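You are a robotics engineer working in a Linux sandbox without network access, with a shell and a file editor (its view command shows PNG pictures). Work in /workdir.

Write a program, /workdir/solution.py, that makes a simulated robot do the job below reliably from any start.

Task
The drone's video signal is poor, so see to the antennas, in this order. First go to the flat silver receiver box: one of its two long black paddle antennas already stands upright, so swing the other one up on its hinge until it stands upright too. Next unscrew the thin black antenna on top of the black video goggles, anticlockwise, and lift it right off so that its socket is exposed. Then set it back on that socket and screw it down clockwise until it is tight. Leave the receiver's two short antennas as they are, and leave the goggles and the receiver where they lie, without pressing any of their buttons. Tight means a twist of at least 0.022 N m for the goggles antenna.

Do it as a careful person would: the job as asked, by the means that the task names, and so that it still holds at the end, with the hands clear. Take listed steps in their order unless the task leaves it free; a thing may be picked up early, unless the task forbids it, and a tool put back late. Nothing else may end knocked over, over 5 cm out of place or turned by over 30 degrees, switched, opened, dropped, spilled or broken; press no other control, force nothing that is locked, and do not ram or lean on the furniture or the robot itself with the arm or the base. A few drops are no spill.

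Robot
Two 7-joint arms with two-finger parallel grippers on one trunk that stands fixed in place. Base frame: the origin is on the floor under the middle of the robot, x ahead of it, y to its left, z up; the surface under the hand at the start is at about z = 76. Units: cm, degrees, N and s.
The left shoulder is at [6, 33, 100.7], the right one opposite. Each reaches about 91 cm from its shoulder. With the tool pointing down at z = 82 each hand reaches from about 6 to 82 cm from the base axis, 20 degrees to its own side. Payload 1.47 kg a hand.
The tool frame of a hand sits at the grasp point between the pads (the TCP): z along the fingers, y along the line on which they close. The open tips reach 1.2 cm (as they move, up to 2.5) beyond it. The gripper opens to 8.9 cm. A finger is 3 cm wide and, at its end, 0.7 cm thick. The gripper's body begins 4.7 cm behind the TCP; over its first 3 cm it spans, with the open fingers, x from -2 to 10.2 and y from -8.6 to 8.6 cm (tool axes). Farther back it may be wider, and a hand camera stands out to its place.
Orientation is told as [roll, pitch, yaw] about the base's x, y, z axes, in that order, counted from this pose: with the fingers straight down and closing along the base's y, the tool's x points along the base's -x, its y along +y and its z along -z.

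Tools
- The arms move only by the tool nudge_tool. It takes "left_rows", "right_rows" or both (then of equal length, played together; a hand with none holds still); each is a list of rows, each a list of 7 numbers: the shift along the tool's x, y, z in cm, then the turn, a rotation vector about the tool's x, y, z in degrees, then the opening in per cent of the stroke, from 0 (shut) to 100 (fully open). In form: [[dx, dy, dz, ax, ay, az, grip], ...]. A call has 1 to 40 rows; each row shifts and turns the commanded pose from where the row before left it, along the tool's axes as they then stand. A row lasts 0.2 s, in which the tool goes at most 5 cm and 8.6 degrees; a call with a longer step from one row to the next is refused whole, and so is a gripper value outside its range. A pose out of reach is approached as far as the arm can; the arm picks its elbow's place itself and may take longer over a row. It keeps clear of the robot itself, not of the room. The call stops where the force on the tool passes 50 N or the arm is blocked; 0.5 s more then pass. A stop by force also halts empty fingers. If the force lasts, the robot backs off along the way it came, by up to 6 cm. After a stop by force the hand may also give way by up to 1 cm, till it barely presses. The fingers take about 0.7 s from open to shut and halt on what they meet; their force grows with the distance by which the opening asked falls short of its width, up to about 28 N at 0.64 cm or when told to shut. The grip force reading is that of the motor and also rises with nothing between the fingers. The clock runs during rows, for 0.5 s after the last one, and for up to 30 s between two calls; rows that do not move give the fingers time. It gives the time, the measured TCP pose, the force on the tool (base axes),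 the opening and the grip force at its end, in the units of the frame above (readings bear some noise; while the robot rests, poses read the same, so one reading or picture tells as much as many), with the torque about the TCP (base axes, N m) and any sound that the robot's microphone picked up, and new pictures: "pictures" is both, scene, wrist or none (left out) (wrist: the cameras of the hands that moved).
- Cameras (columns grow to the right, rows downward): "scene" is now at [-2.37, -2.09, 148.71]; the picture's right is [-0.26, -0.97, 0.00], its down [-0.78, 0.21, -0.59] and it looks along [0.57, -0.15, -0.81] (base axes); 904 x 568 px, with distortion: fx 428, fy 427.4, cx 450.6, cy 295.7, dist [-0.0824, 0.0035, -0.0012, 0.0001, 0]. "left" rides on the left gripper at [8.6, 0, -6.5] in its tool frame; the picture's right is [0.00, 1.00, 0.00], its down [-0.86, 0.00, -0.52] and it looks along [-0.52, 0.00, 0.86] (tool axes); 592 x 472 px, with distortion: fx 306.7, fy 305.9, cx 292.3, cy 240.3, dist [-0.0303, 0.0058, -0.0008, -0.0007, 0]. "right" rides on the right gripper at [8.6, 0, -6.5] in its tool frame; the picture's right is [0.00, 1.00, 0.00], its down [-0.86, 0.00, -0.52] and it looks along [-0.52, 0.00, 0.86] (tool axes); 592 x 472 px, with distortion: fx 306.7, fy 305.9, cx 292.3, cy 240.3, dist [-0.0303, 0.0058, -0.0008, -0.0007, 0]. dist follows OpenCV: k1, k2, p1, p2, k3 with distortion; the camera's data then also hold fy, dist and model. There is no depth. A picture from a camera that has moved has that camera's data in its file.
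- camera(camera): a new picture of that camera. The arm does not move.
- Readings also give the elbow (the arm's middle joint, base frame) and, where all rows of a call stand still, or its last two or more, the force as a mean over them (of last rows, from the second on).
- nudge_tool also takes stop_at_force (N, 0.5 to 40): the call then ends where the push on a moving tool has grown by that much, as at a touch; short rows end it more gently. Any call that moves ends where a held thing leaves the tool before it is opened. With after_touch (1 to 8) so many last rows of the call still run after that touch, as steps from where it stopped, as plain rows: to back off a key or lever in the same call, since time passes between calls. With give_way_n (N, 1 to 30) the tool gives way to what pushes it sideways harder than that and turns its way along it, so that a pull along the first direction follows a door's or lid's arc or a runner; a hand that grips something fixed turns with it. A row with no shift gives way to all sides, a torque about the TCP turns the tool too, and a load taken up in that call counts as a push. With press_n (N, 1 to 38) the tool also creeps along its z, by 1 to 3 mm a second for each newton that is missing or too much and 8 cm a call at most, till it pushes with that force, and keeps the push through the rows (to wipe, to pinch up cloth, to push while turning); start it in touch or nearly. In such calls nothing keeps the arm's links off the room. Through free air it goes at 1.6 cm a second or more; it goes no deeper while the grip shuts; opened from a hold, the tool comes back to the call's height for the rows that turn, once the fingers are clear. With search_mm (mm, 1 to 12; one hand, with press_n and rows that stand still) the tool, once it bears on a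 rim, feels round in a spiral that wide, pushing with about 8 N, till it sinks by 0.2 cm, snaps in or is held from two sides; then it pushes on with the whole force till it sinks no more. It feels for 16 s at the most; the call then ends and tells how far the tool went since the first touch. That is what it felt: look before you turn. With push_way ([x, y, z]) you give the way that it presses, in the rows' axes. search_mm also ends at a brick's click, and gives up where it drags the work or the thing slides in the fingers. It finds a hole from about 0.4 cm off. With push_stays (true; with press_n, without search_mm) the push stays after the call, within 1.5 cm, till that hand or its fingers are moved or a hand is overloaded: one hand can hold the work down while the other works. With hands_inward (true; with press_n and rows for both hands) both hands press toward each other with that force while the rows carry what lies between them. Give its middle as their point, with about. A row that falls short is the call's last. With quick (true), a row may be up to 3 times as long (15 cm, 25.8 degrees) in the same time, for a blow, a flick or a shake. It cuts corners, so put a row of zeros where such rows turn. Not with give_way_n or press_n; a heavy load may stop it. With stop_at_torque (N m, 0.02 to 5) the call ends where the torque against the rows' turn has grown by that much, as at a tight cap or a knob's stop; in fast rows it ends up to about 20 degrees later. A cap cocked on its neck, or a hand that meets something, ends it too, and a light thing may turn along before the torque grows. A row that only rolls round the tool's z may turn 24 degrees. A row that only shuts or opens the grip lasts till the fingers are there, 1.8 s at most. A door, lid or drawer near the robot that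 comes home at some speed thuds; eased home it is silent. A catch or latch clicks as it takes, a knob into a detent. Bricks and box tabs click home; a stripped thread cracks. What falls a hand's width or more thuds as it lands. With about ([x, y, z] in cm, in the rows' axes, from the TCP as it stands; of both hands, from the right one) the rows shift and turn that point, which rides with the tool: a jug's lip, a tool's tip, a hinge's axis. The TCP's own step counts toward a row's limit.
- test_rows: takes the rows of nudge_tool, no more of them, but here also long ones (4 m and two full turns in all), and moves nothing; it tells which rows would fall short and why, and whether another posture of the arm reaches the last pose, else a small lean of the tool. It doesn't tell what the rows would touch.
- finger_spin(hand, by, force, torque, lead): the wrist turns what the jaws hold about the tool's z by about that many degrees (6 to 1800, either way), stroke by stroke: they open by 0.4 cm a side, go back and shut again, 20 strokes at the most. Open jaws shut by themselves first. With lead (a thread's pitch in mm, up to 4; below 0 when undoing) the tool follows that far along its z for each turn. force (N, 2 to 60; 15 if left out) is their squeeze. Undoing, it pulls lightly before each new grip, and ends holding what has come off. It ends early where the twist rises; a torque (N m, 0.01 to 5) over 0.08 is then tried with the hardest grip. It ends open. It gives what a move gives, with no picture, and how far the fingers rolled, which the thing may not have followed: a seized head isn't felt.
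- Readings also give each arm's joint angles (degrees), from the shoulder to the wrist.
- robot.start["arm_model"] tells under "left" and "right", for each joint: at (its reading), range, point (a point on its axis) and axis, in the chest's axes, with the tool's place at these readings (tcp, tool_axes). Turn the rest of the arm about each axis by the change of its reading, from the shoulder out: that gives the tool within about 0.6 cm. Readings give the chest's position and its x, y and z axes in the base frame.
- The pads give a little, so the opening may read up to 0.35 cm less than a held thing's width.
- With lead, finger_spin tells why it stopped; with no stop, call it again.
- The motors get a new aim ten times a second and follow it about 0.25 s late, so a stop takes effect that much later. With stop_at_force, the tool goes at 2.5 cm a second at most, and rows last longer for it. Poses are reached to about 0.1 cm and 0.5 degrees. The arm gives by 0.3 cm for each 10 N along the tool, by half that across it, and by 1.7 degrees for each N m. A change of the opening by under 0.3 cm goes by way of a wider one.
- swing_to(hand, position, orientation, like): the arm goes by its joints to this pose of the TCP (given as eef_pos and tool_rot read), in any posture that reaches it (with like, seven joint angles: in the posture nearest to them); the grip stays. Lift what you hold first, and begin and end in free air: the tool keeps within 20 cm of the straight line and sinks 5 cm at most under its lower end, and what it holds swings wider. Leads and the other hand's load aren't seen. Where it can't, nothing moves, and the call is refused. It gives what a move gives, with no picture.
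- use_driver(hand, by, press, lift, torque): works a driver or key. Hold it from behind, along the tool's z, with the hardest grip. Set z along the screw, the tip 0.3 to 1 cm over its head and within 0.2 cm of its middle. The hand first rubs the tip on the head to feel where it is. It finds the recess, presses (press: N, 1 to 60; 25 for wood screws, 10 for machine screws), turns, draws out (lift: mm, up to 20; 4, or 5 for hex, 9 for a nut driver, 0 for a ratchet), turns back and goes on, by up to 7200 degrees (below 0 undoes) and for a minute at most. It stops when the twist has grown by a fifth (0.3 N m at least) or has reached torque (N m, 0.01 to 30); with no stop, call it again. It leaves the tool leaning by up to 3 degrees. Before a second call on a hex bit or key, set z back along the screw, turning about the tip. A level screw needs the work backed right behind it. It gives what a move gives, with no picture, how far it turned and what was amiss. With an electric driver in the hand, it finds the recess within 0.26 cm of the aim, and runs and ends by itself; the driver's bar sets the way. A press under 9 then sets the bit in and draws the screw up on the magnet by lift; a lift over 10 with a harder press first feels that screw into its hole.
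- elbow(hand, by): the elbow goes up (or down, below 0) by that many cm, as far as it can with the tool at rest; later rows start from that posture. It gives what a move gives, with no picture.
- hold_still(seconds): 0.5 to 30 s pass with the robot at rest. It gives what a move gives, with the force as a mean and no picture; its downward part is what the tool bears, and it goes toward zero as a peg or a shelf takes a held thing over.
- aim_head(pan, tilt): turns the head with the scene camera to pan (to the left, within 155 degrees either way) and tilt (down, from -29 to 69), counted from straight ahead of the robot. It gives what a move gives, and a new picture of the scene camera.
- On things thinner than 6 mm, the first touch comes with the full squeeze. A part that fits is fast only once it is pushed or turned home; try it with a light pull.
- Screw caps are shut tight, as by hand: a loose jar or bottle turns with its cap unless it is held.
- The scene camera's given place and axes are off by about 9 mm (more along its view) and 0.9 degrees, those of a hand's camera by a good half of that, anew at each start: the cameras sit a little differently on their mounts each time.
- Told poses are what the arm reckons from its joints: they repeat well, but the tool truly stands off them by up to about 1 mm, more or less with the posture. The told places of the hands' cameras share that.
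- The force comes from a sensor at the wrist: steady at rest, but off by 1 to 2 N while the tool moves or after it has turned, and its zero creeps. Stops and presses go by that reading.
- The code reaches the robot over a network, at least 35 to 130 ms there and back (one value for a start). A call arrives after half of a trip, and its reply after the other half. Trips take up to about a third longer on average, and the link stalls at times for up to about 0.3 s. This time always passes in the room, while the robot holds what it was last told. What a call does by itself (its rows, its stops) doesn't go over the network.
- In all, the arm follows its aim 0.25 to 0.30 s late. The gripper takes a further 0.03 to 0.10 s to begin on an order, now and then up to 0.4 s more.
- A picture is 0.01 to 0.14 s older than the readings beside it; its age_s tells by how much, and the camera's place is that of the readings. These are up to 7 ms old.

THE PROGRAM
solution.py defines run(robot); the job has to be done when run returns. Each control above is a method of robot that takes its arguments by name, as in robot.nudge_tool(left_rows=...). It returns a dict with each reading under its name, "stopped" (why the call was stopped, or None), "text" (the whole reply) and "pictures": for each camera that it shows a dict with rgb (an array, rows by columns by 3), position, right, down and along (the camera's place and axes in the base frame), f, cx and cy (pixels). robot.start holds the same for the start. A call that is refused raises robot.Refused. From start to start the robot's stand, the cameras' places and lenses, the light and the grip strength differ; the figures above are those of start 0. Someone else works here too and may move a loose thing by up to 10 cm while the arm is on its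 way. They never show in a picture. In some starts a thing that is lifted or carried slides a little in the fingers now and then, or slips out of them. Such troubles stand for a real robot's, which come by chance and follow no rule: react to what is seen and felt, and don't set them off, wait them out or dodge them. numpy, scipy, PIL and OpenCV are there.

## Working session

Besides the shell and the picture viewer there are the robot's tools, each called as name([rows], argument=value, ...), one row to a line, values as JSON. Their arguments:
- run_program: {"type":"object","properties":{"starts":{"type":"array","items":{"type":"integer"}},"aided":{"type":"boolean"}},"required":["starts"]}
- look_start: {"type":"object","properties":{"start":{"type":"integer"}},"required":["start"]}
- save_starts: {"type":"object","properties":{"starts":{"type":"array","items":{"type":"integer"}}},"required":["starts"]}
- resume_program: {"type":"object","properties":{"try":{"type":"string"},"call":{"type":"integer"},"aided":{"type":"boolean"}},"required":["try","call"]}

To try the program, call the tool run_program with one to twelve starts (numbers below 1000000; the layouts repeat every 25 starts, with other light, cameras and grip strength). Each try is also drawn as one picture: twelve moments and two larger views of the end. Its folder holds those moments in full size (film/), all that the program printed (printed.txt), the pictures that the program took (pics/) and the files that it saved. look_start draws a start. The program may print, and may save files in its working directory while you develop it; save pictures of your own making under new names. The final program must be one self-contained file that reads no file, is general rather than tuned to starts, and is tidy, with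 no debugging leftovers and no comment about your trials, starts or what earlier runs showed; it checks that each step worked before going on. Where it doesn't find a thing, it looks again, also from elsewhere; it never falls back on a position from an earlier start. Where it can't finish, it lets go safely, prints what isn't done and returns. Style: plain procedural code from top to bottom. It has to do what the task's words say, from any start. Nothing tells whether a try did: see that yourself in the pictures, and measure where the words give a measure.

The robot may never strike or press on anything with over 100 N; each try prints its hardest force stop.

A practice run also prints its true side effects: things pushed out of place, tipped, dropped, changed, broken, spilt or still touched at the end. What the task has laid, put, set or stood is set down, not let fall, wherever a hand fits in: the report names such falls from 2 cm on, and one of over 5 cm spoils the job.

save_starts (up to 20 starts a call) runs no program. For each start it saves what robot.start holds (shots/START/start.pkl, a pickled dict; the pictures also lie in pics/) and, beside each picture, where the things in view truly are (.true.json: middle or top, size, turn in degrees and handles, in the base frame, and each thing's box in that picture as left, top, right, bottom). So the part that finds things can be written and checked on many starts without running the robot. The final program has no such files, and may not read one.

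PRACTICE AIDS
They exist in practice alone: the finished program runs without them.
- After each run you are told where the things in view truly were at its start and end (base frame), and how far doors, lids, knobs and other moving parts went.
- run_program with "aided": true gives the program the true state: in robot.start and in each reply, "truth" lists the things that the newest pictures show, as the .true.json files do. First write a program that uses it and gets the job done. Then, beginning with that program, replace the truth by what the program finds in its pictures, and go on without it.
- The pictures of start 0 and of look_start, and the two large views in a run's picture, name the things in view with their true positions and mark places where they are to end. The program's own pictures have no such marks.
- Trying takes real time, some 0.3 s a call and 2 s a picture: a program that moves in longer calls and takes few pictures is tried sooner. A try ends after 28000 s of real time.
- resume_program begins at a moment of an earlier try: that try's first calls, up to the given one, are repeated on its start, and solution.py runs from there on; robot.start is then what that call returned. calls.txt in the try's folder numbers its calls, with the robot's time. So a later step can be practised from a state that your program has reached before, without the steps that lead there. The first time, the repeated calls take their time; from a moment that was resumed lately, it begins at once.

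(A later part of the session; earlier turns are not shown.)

```bash
cd /workdir && diff main.py solution.py && wc -l main.py && cat main.py | sed -n 1,420p
```

```text
627 main.py
"""Stands the receiver's lying paddle antenna up, then takes the goggles' antenna off and refits it.

Lengths are in cm and angles in degrees. A pose is (position, 3 x 3 tool axes) in the base frame.
A place is (x, y, yaw) of a thing on the table.
"""
import cv2
import numpy as np
from scipy import ndimage
from scipy.optimize import minimize
from scipy.spatial.transform import Rotation

UP = np.array([0.0, 0.0, 1.0])
TABLE = 76.0
TRAVEL_HEIGHT = TABLE + 32
OPEN, SHUT = 100, 0
CAMERA = np.array([8.6, 0.0, -6.5])
CAMERA_SIGHT = np.array([-0.5174, 0.0, 0.8557])
FINGERTIP = np.array([1.47, 5.14, 1.03])  # outer corner of an open finger, in the tool frame

# A thing is known by a flat pattern of bars (x, y, size in x, size in y) at a height over the table,
# darker (shade -1) or lighter (shade 1) than their surroundings; grain is the scale of its detail.
# The receiver's bars are its short antennas and its paddles' mounts, counted from between the hinges.
RECEIVER = dict(name='receiver', height=1.15, shade=-1, grain=1.6, bars=[
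    (-3.2, 5.35, 3.8, 0.85), (-3.2, -5.35, 3.8, 0.85), (-1.2, 1.72, 3.0, 1.25), (-1.2, -1.72, 3.0, 1.25)])
# The goggles' bars are the words beside their buttons, counted from the antenna's socket.
GOGGLES = dict(name='goggles', height=8.34, shade=1, grain=0.6, bars=[
    (-0.67, 1.35, 0.22, 1.15), (-0.58, -1.25, 0.22, 0.62), (-0.40, -2.07, 0.22, 0.94),
    (-0.35, -3.21, 0.22, 0.58), (-0.29, -4.36, 0.22, 0.94), (-0.31, -5.52, 0.22, 0.76),
    (-0.39, -7.48, 0.22, 0.94), (-0.39, -9.0, 0.22, 0.56)])
GOOD_MATCH = 0.6

# Outlines of the antennas as (distance from the hinge, least radius, greatest radius).
PADDLE = [(d, 0.4, 0.45) for d in (1, 1.5, 2)] + [(d, 0.5, 0.75) for d in np.arange(3.5, 11.5, 0.5)]
WHIP = [(d, 0.42, 0.46) for d in np.arange(0.6, 3.3, 0.2)] + [(d, 0.25, 0.3) for d in np.arange(4.1, 5.8, 0.2)]
HINGE_OFFSET = 1.72
PADDLE_LENGTH = 12.25
HOOK = np.array([0.2, -1.2, 1.6])  # where the paddle's end rides on the back of the shut fingers
WHIP_HINGE = 2.12  # over the goggles' top
WHIP_SLOPE = 75.5
GRIP_HEIGHT = 4.0  # over the goggles' top: the pads reach the barrel and the palm clears the tip
LIFT = 6.0
TIGHT = 0.022


# ---------------------------------------------------------------- geometry

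def require(condition, problem):
    if not condition:
        raise RuntimeError(problem)


def unit(v):
    return v / np.linalg.norm(v, axis=-1, keepdims=True)


def turn(axis, angle):
    return Rotation.from_rotvec(unit(axis) * angle, degrees=True).as_matrix()


def heading(azimuth, elevation=0.0):
    a, e = np.broadcast_arrays(np.radians(azimuth), np.radians(elevation))
    return np.stack([np.cos(a) * np.cos(e), np.sin(a) * np.cos(e), np.sin(e)], -1)


def tool_axes(roll, pitch, yaw):
    return Rotation.from_euler('xyz', [roll, pitch, yaw], degrees=True).as_matrix() * [-1, 1, -1]


def yaw_of(axes):
    return np.degrees(np.arctan2(-axes[0, 1], axes[1, 1])) % 360 - 360


def origin(thing, place):
    return np.array([place[0], place[1], TABLE + thing['height']])


def viewing_pose(target, yaw, pitch, distance):
    axes = tool_axes(0, pitch, np.clip(yaw % 360, 25, 340))
    return target - axes @ (CAMERA + CAMERA_SIGHT * distance), axes


def climb(score, start, steps):
    """The nearest maximum of score and its value."""
    simplex = np.vstack([np.zeros(len(steps)), np.eye(len(steps))])
    best = minimize(lambda v: -score(start + v * steps), simplex[0], method='Nelder-Mead',
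                    options=dict(initial_simplex=simplex, xatol=0.02, fatol=1e-4))
    return start + best.x * steps, -best.fun


# ---------------------------------------------------------------- moving and feeling

def reading(hand, name):
    return np.array(hand['reply'][hand['name'] + '_' + name])


def measured_pose(hand):
    return reading(hand, 'eef_pos'), tool_axes(*reading(hand, 'tool_rot'))


def rows_through(hand, poses, step, angle):
    rows = []
    for (p, axes), (q, next_axes) in zip([hand['goal']] + poses, poses):
        twist = Rotation.from_matrix(axes.T @ next_axes).as_rotvec(degrees=True)
        n = int(np.ceil(max(1, np.linalg.norm(q - p) / step, np.linalg.norm(twist) / angle) - 1e-6))
        for k in range(n):
            now = axes @ Rotation.from_rotvec(twist * k / n, degrees=True).as_matrix()
            rows.append(np.r_[(q - p) @ now / n, twist / n, hand['grip']].tolist())
    return rows


def play(robot, hand, rows, **guards):
    hand['reply'] = robot.nudge_tool(**{hand['name'] + '_rows': rows}, **guards)
    return not hand['reply']['stopped'] and 'out of reach' not in hand['reply']['text']


def move(robot, hand, poses, step=4.0, angle=8.0, **guards):
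    """Takes the tool through the poses; False if it was stopped or fell short."""
    rows = rows_through(hand, poses, step, angle)
    arrived = all(play(robot, hand, rows[i:i + 40], **guards) for i in range(0, len(rows), 40))
    hand['goal'] = poses[-1] if arrived else measured_pose(hand)
    return arrived


def shift(robot, hand, by, **options):
    position, axes = hand['goal']
    return move(robot, hand, [(position + by, axes)], **options)


def travel(robot, hand, pose):
    """Moves through free air, turning the way round that the wrist allows."""
    position, axes = hand['goal']
    halfway = (position + pose[0]) / 2, turn(UP, (yaw_of(pose[1]) - yaw_of(axes)) / 2) @ axes
    move(robot, hand, [halfway, pose])


def rest(robot, hand, rows=3, **guards):
    """Lets the hand settle; returns the upward force and the anticlockwise twist on it."""
    play(robot, hand, [[0, 0, 0, 0, 0, 0, hand['grip']]] * rows, **guards)
    return reading(hand, 'ft_force')[2], reading(hand, 'moment')[2]


def set_grip(robot, hand, grip):
    hand['grip'] = grip
    rest(robot, hand, 5)


def retreat(robot, hand):
    """Raises the hand and draws it back to its own side."""
    position, axes = hand['goal']
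    above = np.array([position[0] - 3, position[1], max(position[2], TRAVEL_HEIGHT)])
    move(robot, hand, [(above, axes), (np.array([38.0, 30.0 * hand['side'], TRAVEL_HEIGHT]), axes)])


def park(robot, hand):
    """Draws the hand back into a posture that leaves the wrist nearly a full clockwise turn."""
    retreat(robot, hand)
    home, posture = hand['goal'][0], [5, -25, 0, 125, 0, 80, 140 * hand['side']]
    hand['reply'] = robot.swing_to(hand=hand['name'], position=home.tolist(), orientation=[0, 0, -40], like=posture)
    hand['goal'] = home, tool_axes(0, 0, -40)


# ---------------------------------------------------------------- hand cameras

def look(robot, hand):
    rest(robot, hand, 1)
    view = dict(robot.camera(camera=hand['name'])['pictures'][hand['name']])
    grey = view['rgb'].mean(2).astype(np.float32)
    view.update(grey=grey, light=np.log(cv2.GaussianBlur(grey, (0, 0), 0.8) + 10),
                pose=measured_pose(hand), mount=hand['mount'])
    return view


def fingertip_corner(grey):
    """The pixel of the outer corner of the finger on the left, or None if its outline isn't clean."""
    left, upper = 50, 265
    patch = ndimage.gaussian_filter(grey[upper:385, left:250], 0.7)
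    level = np.percentile(patch, [5, 75]).mean()
    blobs, count = ndimage.label(patch < level)
    finger = blobs == np.bincount(blobs[-1], minlength=count + 2)[1:].argmax() + 1
    top = (finger.sum(1) >= 8).argmax()
    if not 4 <= top <= 90 or not 14 < finger[top + 3].sum() < 38:
        return None
    rows = top + np.arange(4, 24)
    first = finger[rows].argmax(1)
    if first.min() < 1 or first.max() > 160:
        return None
    side = first - (level - patch[rows, first]) / (patch[rows, first - 1] - patch[rows, first])
    line = np.polyfit(rows, side, 1)
    if np.std(side - np.polyval(line, rows)) > 0.3 or not -0.8 < line[0] < -0.2:
        return None
    columns = int(np.polyval(line, top)) + np.arange(4, 12)
    first = finger[:, columns].argmax(0)
    end = first - (level - patch[first, columns]) / (patch[first - 1, columns] - patch[first, columns])
    return (left + np.polyval(line, end.mean()), upper + end.mean()) if end.std() < 0.4 else None


def fingertip_rays(views):
    """The camera's rays to both fingertips; dark things behind them drop out over several views."""
    grey, lens = np.max([view['grey'] for view in views], 0), views[0]
    left, right = fingertip_corner(grey), fingertip_corner(grey[:, ::-1])
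    if left is None or right is None:
        return None
    pixels = np.array([[left], [(grey.shape[1] - 1 - right[0], right[1])]], float)
    matrix = np.array([[lens['f'], 0, lens['cx']], [0, lens['fy'], lens['cy']], [0, 0, 1]])
    return np.c_[cv2.undistortPoints(pixels, matrix, np.array(lens['dist'], float))[:, 0], [1, 1]]


def set_mount(mount, skew):
    """Places the tool in the camera's frame from the fingertips, which leave two angles (skew) open."""
    left, right = mount['rays']
    normal = np.cross(left, right)
    y = turn(normal, skew[0]) @ unit(np.cross(normal, UP))
    x = turn(y, skew[1]) @ unit(np.cross(y, [0, CAMERA_SIGHT[0], CAMERA_SIGHT[2]]))
    depths = np.linalg.lstsq(np.column_stack([-left, right]), 2 * FINGERTIP[1] * y, rcond=None)[0]
    mount['axes'] = np.column_stack([x, y, np.cross(x, y)])
    mount['eye'] = FINGERTIP - depths[1] * right @ mount['axes']


def calibrate_camera(robot, hand):
    position, views = hand['goal'][0], []
    for pitch, yaw in ((20, -25), (0, -40), (15, -70), (10, -110), (25, -160), (10, -240), (0, -290)):
        move(robot, hand, [(position, tool_axes(0, pitch, yaw))])
        views.append(look(robot, hand))
        hand['mount']['rays'] = fingertip_rays(views)
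        if hand['mount']['rays'] is not None:
            set_mount(hand['mount'], (0, 0))
            park(robot, hand)
            return
    raise RuntimeError(f"the {hand['name']} camera does not show its fingertips")


def eye(view):
    position, axes = view['pose']
    return position + axes @ view['mount']['eye']


def project(view, points):
    local = (points - eye(view)) @ (view['pose'][1] @ view['mount']['axes'].T)
    x, y = np.moveaxis(local[..., :2] / np.maximum(local[..., 2:], 0.1), -1, 0)
    k1, k2, p1, p2, k3 = view['dist']
    r2 = np.minimum(x * x + y * y, 2.0)
    gain = 1 + r2 * (k1 + r2 * (k2 + r2 * k3)) + 2 * (p1 * y + p2 * x)
    return np.stack([view['f'] * (x * gain + p2 * r2) + view['cx'],
                     view['fy'] * (y * gain + p1 * r2) + view['cy']], -1)


def sample(view, image, points, outside=0.0):
    pixels = project(view, points)
    return ndimage.map_coordinates(image, [pixels[..., 1], pixels[..., 0]], order=1, cval=outside)


# ---------------------------------------------------------------- finding things

def stencil(thing, x, y):
    """How much of a bar covers each point of the thing's own frame, and which points are near one."""
    gap = np.min([np.maximum(abs(x - bx) - dx / 2, abs(y - by) - dy / 2) for bx, by, dx, dy in thing['bars']], 0)
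    return np.clip(0.5 - 4 * gap / thing['grain'], 0, 1), (gap < 0.45 * thing['grain']) & (x < 0)


def marks(view, thing, near):
    """The picture reduced to details as narrow and as dark or light as the thing's bars."""
    size = 2 * int(thing['grain'] * view['f'] / np.linalg.norm(near - eye(view))) + 1
    disc = cv2.getStructuringElement(cv2.MORPH_ELLIPSE, (size, size))
    return cv2.morphologyEx(thing['shade'] * view['light'], cv2.MORPH_TOPHAT, disc)


def matcher(views, thing, near):
    """A function that gives, for a place, the correlation of the thing's pattern with the views."""
    x, y = np.mgrid[-11:11:thing['grain'] / 12, -11:11:thing['grain'] / 12]
    ink, used = stencil(thing, x, y)
    points, ink = np.stack([x, y, 0 * x], -1)[used], unit(ink[used] - ink[used].mean())
    images = [marks(view, thing, origin(thing, near)) for view in views]

    def match(place):
        world = points @ turn(UP, place[2]).T + origin(thing, place)
        seen = np.array([sample(view, image, world) for view, image in zip(views, images)])
        return np.mean(seen @ ink / np.sqrt(len(ink) * (seen.var(1) + 0.001)))
    return match


def track(view, thing, place):
    """The thing's place in a view, if it is still close to the given one; else None."""
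    match, step = matcher([view], thing, place), thing['grain'] / 3
    nearby = [place + [i * step, j * step, k] for i in range(-3, 4) for j in range(-3, 4) for k in (-4, 0, 4)]
    place, score = climb(match, max(nearby, key=match), np.array([step / 2, step / 2, 1]))
    return place if score > GOOD_MATCH else None


def search(view, thing, centre):
    """The thing's place within 22 cm of a point, at any yaw; else None."""
    cell = thing['grain'] / 5
    x, y = np.mgrid[-22:22:cell, -22:22:cell]
    ground = origin(thing, centre) + np.stack([x, y, 0 * x], -1)
    plan = sample(view, marks(view, thing, origin(thing, centre)), ground)
    n = int(10 / cell)
    x, y = np.mgrid[-n:n + 1, -n:n + 1] * cell
    candidates = []
    for yaw in range(-180, 180, 3):
        cos, sin, _ = heading(yaw)
        ink, used = stencil(thing, cos * x + sin * y, cos * y - sin * x)
        weight = used / used.sum()
        variance = cv2.filter2D(plan * plan, -1, weight) - cv2.filter2D(plan, -1, weight) ** 2
        score = cv2.filter2D(plan, -1, (ink - ink[used].mean()) * weight) / np.sqrt(variance + 0.003)
        candidates.append((score.max(), *ground.reshape(-1, 3)[score.argmax(), :2], yaw))
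    return track(view, thing, np.array(max(candidates)[1:]))


def survey(robot, hand, thing):
    """Looks over the table from one spot after another until the thing shows."""
    for x, y, yaw in ((58, 22, -40), (52, 32, -25), (55, 10, -25), (58, 25, -130), (55, 48, -40), (50, -8, -40)):
        centre = np.array([x, y * hand['side'], TABLE + thing['height']])
        travel(robot, hand, viewing_pose(centre, yaw, 0, (TRAVEL_HEIGHT - CAMERA[2] - centre[2]) / CAMERA_SIGHT[2]))
        place = search(look(robot, hand), thing, centre)
        if place is not None:
            return place
    raise RuntimeError(f"the {thing['name']} could not be found")


def reconcile(views, thing, place):
    """Trims the camera's mount so that views from several sides agree on the thing's place.

    Returns that place, or None if the thing was moved between them.
    """
    places = [track(view, thing, place) for view in views]
    if any(p is None for p in places) or np.ptp(places, axis=0)[:2].max() > thing['grain']:
        return None
    match, mount = matcher(views, thing, place), views[0]['mount']

    def agreement(guess):
        set_mount(mount, guess[3:])
        return match(guess[:3])
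    best, _ = climb(agreement, np.r_[np.mean(places, 0), 0, 0], np.array([0.1, 0.1, 1, 0.7, 0.7]))
    set_mount(mount, best[3:])
    return best[:3]


def rod_contrast(views, root, way, outline):
    """How much darker than its surroundings (up to 1) a rod looks that runs from root along way."""
    along, least, most = np.transpose(outline)
    points = root[..., None, :] + way[..., None, :] * along[:, None]
    edges = []
    for view in views:
        sight = points - eye(view)
        across = unit(np.cross(way[..., None, :], sight))
        margin = 1.5 * np.linalg.norm(sight, axis=-1) / view['f']
        for side in (across, -across):
            inner = sample(view, view['light'], points + side * (least - margin)[..., None], np.nan)
            outer = sample(view, view['light'], points + side * (most + margin)[..., None], np.nan)
            edges.append(np.nan_to_num(np.tanh(outer - inner)).mean(-1))
    return np.mean(edges, 0)


# ---------------------------------------------------------------- the receiver's paddle

def measure_paddle(views, hinge):
    azimuth, elevation = np.mgrid[-180:180:2.0, 0:91:2.0].reshape(2, -1)
    best = rod_contrast(views, hinge, heading(azimuth, elevation), PADDLE).argmax()
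    angles, contrast = climb(lambda a: rod_contrast(views, hinge, heading(*a), PADDLE),
                             np.array([azimuth[best], elevation[best]]), np.array([3, 1]))
    return dict(hinge=hinge, azimuth=angles[0], elevation=angles[1], way=heading(*angles), contrast=contrast)


def inspect_receiver(robot, hand, place=None):
    """The receiver's place and its two paddles."""
    for _ in range(4):
        if place is None:
            place = survey(robot, hand, RECEIVER)
        views = []
        for bearing, pitch, distance in ((60, 0, 33), (-75, 0, 33), (-50, -25, 30)):
            travel(robot, hand, viewing_pose(origin(RECEIVER, place) + 3 * UP, place[2] + bearing, pitch, distance))
            views.append(look(robot, hand))
        place = reconcile(views[:2], RECEIVER, place)
        if place is not None:
            across = HINGE_OFFSET * heading(place[2] + 90)
            paddles = [measure_paddle(views, origin(RECEIVER, place) + side) for side in (across, -across)]
            if min(paddle['contrast'] for paddle in paddles) > 0.35:
                return place, paddles
    raise RuntimeError("the receiver's paddles could not be made out")


def hook_pose(hinge, azimuth, elevation, lean):
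    """The back of the shut fingers under the paddle's end, with the hand leaning along the hinge."""
    outward, axis = heading(azimuth), heading(azimuth - 90)
    fingers = heading(azimuth - 90, lean - 90)
    slope = np.interp(elevation, [12, 22, 38, 90], [50, 42, 44, 90])
    axes = turn(axis, slope - 90) @ np.column_stack([np.cross(outward, fingers), outward, fingers])
    return hinge + PADDLE_LENGTH * heading(azimuth, elevation) - axes @ HOOK, axes


def swing_up(robot, hand, paddle, azimuth, end):
    """Lifts the paddle by its end along its arc, unless it is no longer where it was seen."""
    hinge, outward = paddle['hinge'], heading(azimuth)
    elevation = np.degrees(np.arctan2(paddle['way'][2], paddle['way'] @ outward))
    first = max(elevation - 4, 11.5)  # any lower, and the fingertips would touch what lies under the paddle
    for lean in (30, 40, 50):
        arc = [hook_pose(hinge, azimuth, e, lean) for e in np.linspace(first, end, 28)]
        position, axes = arc[0]
        way_in = [(position + 3 * outward + 6 * UP, axes), (position + 2 * outward, axes), arc[0]]
        back = 12 * heading(azimuth + 90) + 5 * UP
        approach = [(way_in[0][0] + back, axes), way_in[0]]
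        rows = rows_through(hand, approach + arc[::3], 100, 90)
        if 'fall short' not in robot.test_rows(**{hand['name'] + '_rows': rows})['text']:
            break
    else:
        raise RuntimeError('the paddle is out of reach')
    set_grip(robot, hand, SHUT)
    move(robot, hand, approach)
    offsets = np.arange(-3, 3, 0.1)
    contrast = rod_contrast([look(robot, hand)], hinge + offsets[:, None] * axes[:, 1], paddle['way'], PADDLE)
    in_place = contrast.max() > 0.25 and abs(offsets[contrast.argmax()]) < 0.6
    if in_place and move(robot, hand, way_in[1:], step=0.5, stop_at_force=4):
        move(robot, hand, arc[1:], stop_at_force=6)
        shift(robot, hand, 2 * (outward - hand['goal'][1][:, 2]), step=1)  # rising, so as not to drag it back
    shift(robot, hand, back)
    set_grip(robot, hand, OPEN)
    park(robot, hand)


def raise_paddle(robot, hand):
    place, paddles = inspect_receiver(robot, hand)
```

```bash
cd /workdir && cat main.py | sed -n 420,900p
```

```text
    place, paddles = inspect_receiver(robot, hand)
    lying = int(paddles[1]['way'][2] < paddles[0]['way'][2])
    bearing = paddles[lying]['azimuth'] - place[2]
    for end in (91, 92, 93, 94):
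        swing_up(robot, hand, paddles[lying], place[2] + bearing, end)
        place, paddles = inspect_receiver(robot, hand, place)
        if min(paddle['elevation'] for paddle in paddles) > 86.5:
            return
    raise RuntimeError('the paddle does not stand upright')


# ---------------------------------------------------------------- the goggles' antenna

def holds_antenna(hand):
    return 0.3 < reading(hand, 'width') < 1.5


def socket_shows(view, place):
    x, y = np.mgrid[-0.5:0.5:0.04, -0.5:0.5:0.04]
    red, _, blue = np.moveaxis(view['rgb'].astype(float), -1, 0)
    gold = sample(view, red - blue, origin(GOGGLES, place) + np.stack([x, y, 0 * x + 0.3], -1)) > 25
    return gold.mean() > 0.1


def check_socket(robot, hand, screw):
    """Takes the goggles' place afresh unless the fingers hide their words; True if their socket is seen bare."""
    view = look(robot, hand)
    place = track(view, GOGGLES, screw['place'])
    if place is None and not socket_shows(view, screw['place']):
        place = search(view, GOGGLES, screw['place'])
    if place is not None:
        screw['place'] = place
    return socket_shows(view, screw['place'])


def grip_pose(screw, rise=0.0, aside=0.0):
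    axes = tool_axes(0, 0, screw['yaw'])
    return origin(GOGGLES, screw['place']) + (GRIP_HEIGHT + rise) * UP + aside * axes[:, 0], axes


def roll_to(robot, hand, screw, yaw, angle):
    """Turns the hand about the antenna and counts how far that undoes it."""
    by = yaw - screw['yaw']
    poses = [(hand['goal'][0], tool_axes(0, 0, a)) for a in np.linspace(screw['yaw'], yaw, int(abs(by) // 90) + 2)]
    require(move(robot, hand, poses[1:], angle=angle, stop_at_torque=0.4), 'the hand is kept from turning')
    screw['yaw'] = yaw
    if hand['grip'] == SHUT:
        screw['undone'] += by


def bear_down(robot, hand):
    """Leans lightly on the antenna, so that its thread bites and the goggles don't turn with it."""
    rest(robot, hand, 6, press_n=4)
    position, axes = hand['goal']
    hand['goal'] = np.r_[position[:2], reading(hand, 'eef_pos')[2]], axes


def regrip(robot, hand, screw, yaw):
    """Lets go, turns the hand to yaw clear of the antenna's tip, centres it on the socket as now seen and grips."""
    set_grip(robot, hand, OPEN)
    shift(robot, hand, UP)
    roll_to(robot, hand, screw, yaw, 16)
    check_socket(robot, hand, screw)
    hand['goal'] = reading(hand, 'eef_pos'), hand['goal'][1]
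    move(robot, hand, [grip_pose(screw)], step=0.3, stop_at_force=6)
    set_grip(robot, hand, SHUT)
    require(holds_antenna(hand), 'the antenna is not between the fingers')
    bear_down(robot, hand)


def grasp_antenna(robot, hand):
    """Finds the antenna and grips it from above; returns the state of the screwing."""
    for _ in range(4):
        place = survey(robot, hand, GOGGLES)
        # Strokes end where the camera looks across the row of words, not along it.
        end = max(range(-30, -130, -10), key=lambda yaw: min(abs((place[2] - yaw) % 180 - 90), 40))
        screw = dict(place=place, yaw=end, end=end, undone=0.0)
        move(robot, hand, [grip_pose(screw, 15), grip_pose(screw, 7)])
        views = [look(robot, hand)]
        screw['place'] = track(views[0], GOGGLES, place)
        if screw['place'] is not None and move(robot, hand, [grip_pose(screw)], step=0.5, stop_at_force=4):
            for yaw in (end, end - 240, end - 180):
                roll_to(robot, hand, screw, yaw, 16)
                views.append(look(robot, hand))
            screw['place'] = reconcile(views[1:], GOGGLES, screw['place'])
            if screw['place'] is not None:
                root, bends = origin(GOGGLES, screw['place']) + WHIP_HINGE * UP, np.arange(360)
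                contrast = rod_contrast(views, root, heading(bends, WHIP_SLOPE), WHIP)
                if contrast.max() > 0.25:
                    regrip(robot, hand, screw, end - (end - bends[contrast.argmax()]) % 180)  # across the bend
                    return screw
        shift(robot, hand, 8 * UP)
        park(robot, hand)
    raise RuntimeError("the goggles' antenna could not be made out")


def comes_off(robot, hand, screw):
    """Tries the antenna with a light pull; it is off if nothing resists and the socket comes to light."""
    pose = hand['goal']
    for rise in (0.45, 0.3, 0.6, 1.2):
        shift(robot, hand, rise * UP, stop_at_force=15)
        if rest(robot, hand)[0] < -1.5:
            break
    else:
        if check_socket(robot, hand, screw):
            return True
    move(robot, hand, [pose], step=0.15, stop_at_force=10)
    return False


def unscrew(robot, hand, screw):
    """Undoes the antenna and lifts it clear; returns an angle through which its thread still held."""
    start, thread = screw['undone'], 0.0
    for _ in range(12):
        roll_to(robot, hand, screw, screw['end'], 8)
        if comes_off(robot, hand, screw):
            move(robot, hand, [grip_pose(screw, LIFT)], step=0.5)
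            return thread
        thread = screw['undone'] - start
        regrip(robot, hand, screw, screw['end'] - 180)
    raise RuntimeError('the antenna does not come off')


def set_on_socket(robot, hand, screw, aside):
    """Lowers the antenna onto the bare socket until it bears, however far it sticks out of the fingers."""
    for _ in range(3):
        bare = check_socket(robot, hand, screw)
        require(holds_antenna(hand), 'the antenna slipped out of the fingers')
        if bare:
            if move(robot, hand, [grip_pose(screw, 1.2, aside)], step=0.4, stop_at_force=3):
                move(robot, hand, [grip_pose(screw, -0.5, aside)], step=0.1, stop_at_force=3)
            bear_down(robot, hand)
            return
        shift(robot, hand, 10 * UP, step=1)
        screw['place'] = survey(robot, hand, GOGGLES)
        move(robot, hand, [grip_pose(screw, 15), grip_pose(screw, LIFT)], step=1)
    raise RuntimeError('the socket does not show')


def screw_down(robot, hand, screw, thread, stroke):
    """Turns the antenna in until it is tight and lets go; False if the thread does not take or is crossed."""
    start, twists = screw['undone'], [rest(robot, hand)[1]]
    while start - screw['undone'] < thread + 360:
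        require(holds_antenna(hand), 'the antenna slipped out of the fingers')
        if screw['end'] - screw['yaw'] >= stroke:
            if comes_off(robot, hand, screw):
                return False
            regrip(robot, hand, screw, screw['end'] - (screw['end'] - screw['yaw']) % 180)
            stroke = 200
        runs_freely = start - screw['undone'] < thread - 60 and twists[-1] - np.median(twists) < TIGHT
        roll_to(robot, hand, screw, screw['yaw'] - (10 if runs_freely else 2), 5 if runs_freely else 1)
        twists.append(reading(hand, 'moment')[2])
        held = np.mean(twists[-8:])
        if held - np.median(twists) > 1.7 * TIGHT:
            if start - screw['undone'] < thread / 2:
                return False
            set_grip(robot, hand, OPEN)
            twist = held - np.mean([rest(robot, hand)[1] for _ in range(4)])
            if twist > 1.3 * TIGHT:
                print(f'The antenna is tight at {twist:.3f} N m.')
                return True
            set_grip(robot, hand, SHUT)
    raise RuntimeError('the antenna does not get tight')


def refit(robot, hand, screw, thread):
    """Screws the antenna back on; later attempts allow for its having slid aside along the pads.

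    The first stroke is kept short where that will do, as an antenna held askew swings the goggles round.
    """
    for aside, first_stroke in ((0, 40), (0, 200), (0.5, 60), (-0.5, 60), (0, 200)):
        set_on_socket(robot, hand, screw, aside)
        if screw_down(robot, hand, screw, thread, first_stroke):
            return
        unscrew(robot, hand, screw)
    raise RuntimeError('the thread does not take')


# ---------------------------------------------------------------- the job

def let_go(robot, hand):
    """Lowers what the hand holds until it bears, opens the fingers and draws them clear."""
    if holds_antenna(hand):
        shift(robot, hand, (TABLE - hand['goal'][0][2]) * UP, step=0.3, stop_at_force=3)
    set_grip(robot, hand, OPEN)
    retreat(robot, hand)


def run(robot):
    left, right = (dict(name=name, side=side, reply=robot.start, grip=OPEN, mount={})
                   for name, side in (('left', 1), ('right', -1)))
    left['goal'], right['goal'] = measured_pose(left), measured_pose(right)
    to_do = ['standing the paddle upright', "lifting the goggles' antenna off", 'screwing that antenna back on']
    try:
        for hand in (right, left):
            park(robot, hand)
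            calibrate_camera(robot, hand)
        raise_paddle(robot, left)
        to_do.pop(0)
        retreat(robot, left)
        screw = grasp_antenna(robot, right)
        thread = unscrew(robot, right, screw)
        to_do.pop(0)
        refit(robot, right, screw, thread)
    except (RuntimeError, robot.Refused) as problem:
        print(f"Not done: {', '.join(to_do)}; {problem}.")
    for hand in (right, left):
        let_go(robot, hand)
```

```bash
cd /workdir && cat fault4.py; cat dev.py; cat lg.sh; ls runs | tail -12; ls runs/033_start27; cat runs/033_start27/printed.txt | head -80
```

```text
# ---- injected fault: the last grip is off centre along the pads
_rg = regrip; _gp = grip_pose; _s = dict(n=0, off=0)
def grip_pose(screw, rise=0.0, aside=0.0): return _gp(screw, rise, aside + _s['off'])
def regrip(robot, hand, screw, yaw):
    _s['n'] += 1
    _s['off'] = (0.7 if screw['place'][0] > 56 else -0.7) if _s['n'] == 4 else 0
    _rg(robot, hand, screw, yaw); _s['off'] = 0


# ---- practice logging
import pickle, time, traceback
np.set_printoptions(precision=2, suppress=True, linewidth=160)
_L = []; _print = print
def print(*a):
    s = ' '.join(map(str, a)); _L.append(s + '\n')
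    if s[:1] not in ' >': _print(s)
_SH = []; _T = {}
class _Spy:
    def __init__(s, r): s.r = r; s.start = r.start; s.Refused = r.Refused; s.n = 0; s.last = r.start
    def __getattr__(s, name):
        def call(**kw):
            r = getattr(s.r, name)(**kw); s.n += 1
            if name == 'camera':
                c = kw['camera']
                _SH.append(dict(n=s.n, cam=c, pic=r['pictures'][c], truth=r.get('truth'), r={k: v for k, v in s.last.items() if k not in ('pictures', 'truth', 'arm_model')}))
                print(f'  #{s.n} pic[{len(_SH)-1}] {c}')
                for t in r.get('truth') or []:
                    d = {k: t[k] for k in ('centre', 'yaw', 'tilt', 'foot_top_z', 'now') if k in t}
                    if _T.get(t['name'], None if t['name'] in ('goggles antenna', 'video receiver') else d) != d and 'strap' not in t['name']: print('      TRUTH', t['name'], *d.values())
                    _T[t['name']] = d
            elif name == 'test_rows': print('  test', r['text'][:150])
            else:
                s.last = r
                h = kw.get('hand') or ('left' if 'left_rows' in kw else 'right')
                extra = [l for l in r['text'].split('\n') if l and not l.startswith(('left', 'right', 'chest', 'clock', 'head'))]
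                print(f'  #{s.n}', h[0], len(kw.get(h + '_rows', [])), *(r[h + '_' + k] for k in ('eef_pos', 'tool_rot', 'ft_force')), r[h + '_moment'][2], 'w', r[h + '_width'], r['stopped'] or '', extra or '')
            return r
        return call
def _trace(name):
    f = globals()[name]
    def g(*a, **k):
        out = f(*a, **k)
        print('>', name, out if name != 'reconcile' else (out, a[0][0]['mount']['eye']))
        return out
    globals()[name] = g
for _n in ('climb', 'reconcile', 'comes_off', 'socket_shows', 'grasp_antenna', 'survey', 'unscrew', 'screw_down', 'set_on_socket'):
    if _n in globals(): _trace(_n)
_look = look
def look(robot, hand):
    v = _look(robot, hand); _SH[-1]['mount'] = hand['mount']; return v
_run = run
def run(robot):
    try: _run(_Spy(robot))
    except Exception: print(traceback.format_exc())
    pickle.dump(_SH, open('shots.pkl', 'wb'))
    open('log.txt', 'w').write(''.join(_L))
#!/bin/bash
# lg.sh RUN FROM TO
sed -n "/^  #$2 /,/^  #$3 /p" runs/$1/log.txt | grep -v ' [lr] 1 .*w 8.8\|pic\[\|button\|stub\|switch\|second rec\|^ *\.$' | sed 's/np.float64//; s/array//; s/TRUTH //; s/, / /g; s/  */ /g' | cut -c1-${4:-130}
028_start953
029_start15
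029_start17
029_start953
030_start17
030_start953
031_start27
031_start953
032_start27
032_start953
033_start27
033_start953
calls.txt
film
film.png
log.txt
pics
printed.txt
shots.pkl
solution.py
The antenna is tight at 0.054 N m.
```

```bash
cd /workdir && grep -n 'button\|^> \(comes_off\|unscrew\|screw_down\|set_on_socket\)\|TRUTH goggles\|TRUTH video goggles' runs/033_start27/log.txt | sed 's/np.float64//; s/array//; s/, / /g; s/  */ /g' | cut -c1-130 | head -120
```

```text
6: TRUTH goggles antenna [54.1 -26.6 88.5] -79.0 0 [84.5 92.4]
113:> comes_off False
119: TRUTH video goggles [48.2 -32.2 80.3] -79.0 0 [75.8 84.8]
120: TRUTH goggles antenna [53.1 -26.3 88.5] 48.0 0 [84.6 92.4]
121: TRUTH goggles search button [53.4 -25.3 84.3] -0.0
122: TRUTH goggles power button [54.1 -28.7 84.2] -0.0
123: TRUTH goggles channel up button [54.4 -29.8 84.2] -0.0
124: TRUTH goggles band up button [54.7 -31.0 84.2] -0.0
125: TRUTH goggles menu button [54.9 -32.1 84.2] -0.0
126: TRUTH goggles band down button [55.3 -34.1 84.2] -0.0
127: TRUTH goggles channel down button [55.6 -35.6 84.2] -0.0
137:> comes_off False
143: TRUTH video goggles [48.3 -32.1 80.3] -79.0 0 [75.8 84.8]
144: TRUTH goggles antenna [54.2 -27.0 88.5] -132.0 0 [84.6 92.5]
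145: TRUTH goggles search button [53.5 -25.3 84.3] -0.0
146: TRUTH goggles power button [54.2 -28.7 84.2] -0.0
147: TRUTH goggles channel up button [54.5 -29.8 84.2] -0.0
148: TRUTH goggles band up button [54.8 -30.9 84.2] -0.0
149: TRUTH goggles menu button [55.0 -32.1 84.2] -0.0
150: TRUTH goggles band down button [55.4 -34.0 84.2] -0.0
151: TRUTH goggles channel down button [55.7 -35.5 84.2] -0.0
161:> comes_off False
167: TRUTH video goggles [48.3 -32.0 80.3] -79.0 0 [75.8 84.8]
168: TRUTH goggles antenna [53.3 -26.2 88.6] 47.0 0 [84.6 92.5]
169: TRUTH goggles search button [53.5 -25.2 84.3] -0.0
170: TRUTH goggles power button [54.3 -28.6 84.2] -0.0
171: TRUTH goggles channel up button [54.6 -29.7 84.2] -0.0
172: TRUTH goggles band up button [54.9 -30.9 84.2] -0.0
173: TRUTH goggles menu button [55.1 -32.0 84.2] -0.0
174: TRUTH goggles band down button [55.5 -34.0 84.2] -0.0
175: TRUTH goggles channel down button [55.8 -35.5 84.2] -0.0
192: TRUTH video goggles [48.2 -32.2 80.3] -68.0 0 [75.8 84.8]
193: TRUTH goggles antenna [52.9 -26.2 90.9] -134.0 0 [87.0 94.8]
194: TRUTH goggles power button [53.4 -27.7 84.2] -0.0
195: TRUTH goggles search button [52.1 -24.5 84.3] -0.0
196: TRUTH goggles channel up button [53.9 -28.8 84.2] -0.0
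197: TRUTH goggles band up button [54.4 -29.8 84.2] -0.0
198: TRUTH goggles menu button [54.8 -30.9 84.2] -0.0
199: TRUTH goggles band down button [55.6 -32.8 84.2] -0.0
200: TRUTH goggles channel down button [56.2 -34.2 84.2] -0.0
205:> comes_off True
207:> unscrew 487.0
210: TRUTH goggles antenna [52.4 -25.9 94.3] -134.0 0 [90.4 98.2]
216:> set_on_socket None
232: TRUTH goggles antenna [52.4 -25.8 90.8] -174.0 0 [86.8 94.7]
236:> comes_off True
237:> screw_down False
249: TRUTH goggles antenna [52.3 -25.8 93.3] -134.0 0 [89.4 97.2]
252:> comes_off True
254:> unscrew 0.0
257: TRUTH goggles antenna [52.4 -25.9 94.3] -134.0 0 [90.4 98.2]
263:> set_on_socket None
295: TRUTH goggles antenna [52.6 -25.9 90.7] 26.0 1 [86.8 94.7]
296: TRUTH goggles power button [53.5 -27.7 84.2] -0.0
299:> comes_off True
300:> screw_down False
312: TRUTH goggles antenna [52.3 -25.8 93.3] -134.0 0 [89.4 97.2]
315:> comes_off True
317:> unscrew 0.0
320: TRUTH goggles antenna [52.3 -25.9 94.3] -134.0 0 [90.3 98.2]
326:> set_on_socket None
344: TRUTH video goggles [48.3 -31.9 80.3] -71.0 0 [75.8 84.8]
345: TRUTH goggles antenna [52.0 -25.5 90.5] 166.0 0 [86.6 94.5]
346: TRUTH goggles search button [52.5 -24.5 84.3] -0.0
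347: TRUTH goggles power button [53.8 -27.7 84.2] -0.0
348: TRUTH goggles channel up button [54.2 -28.8 84.2] -0.0
349: TRUTH goggles band down button [55.6 -32.9 84.2] -0.0
350: TRUTH goggles channel down button [56.1 -34.3 84.2] -0.0
354:> comes_off True
355:> screw_down False
367: TRUTH goggles antenna [51.9 -25.6 93.1] -134.0 0 [89.1 97.0]
368: TRUTH goggles band up button [54.6 -29.9 84.2] -0.0
369: TRUTH goggles menu button [55.0 -31.0 84.2] -0.0
372:> comes_off True
374:> unscrew 0.0
377: TRUTH goggles antenna [52.8 -25.8 94.3] -134.0 0 [90.4 98.2]
383:> set_on_socket None
394:> comes_off False
400: TRUTH video goggles [48.5 -31.2 80.3] -74.0 0 [75.8 84.8]
401: TRUTH goggles antenna [53.4 -25.9 88.6] 167.0 0 [84.6 92.5]
402: TRUTH goggles power button [54.1 -27.3 84.3] -0.0
403: TRUTH goggles search button [53.1 -24.0 84.3] -0.0
404: TRUTH goggles channel up button [54.5 -28.4 84.2] -0.0
405: TRUTH goggles band up button [54.9 -29.5 84.2] -0.0
406: TRUTH goggles menu button [55.2 -30.7 84.2] -0.0
407: TRUTH goggles band down button [55.7 -32.6 84.2] -0.0
408: TRUTH goggles channel down button [56.2 -34.0 84.2] -0.0
431:> comes_off False
437: TRUTH goggles antenna [53.1 -24.8 88.5] 26.0 0 [84.6 92.5]
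438: TRUTH goggles power button [54.1 -27.3 84.2] -0.0
439: TRUTH goggles menu button [55.2 -30.6 84.2] -0.0
440: TRUTH goggles band down button [55.7 -32.5 84.2] -0.0
467:> comes_off False
473: TRUTH goggles antenna [53.7 -25.8 88.5] -155.0 0 [84.6 92.4]
474: TRUTH goggles band down button [55.8 -32.5 84.2] -0.0
549:> screw_down True
```

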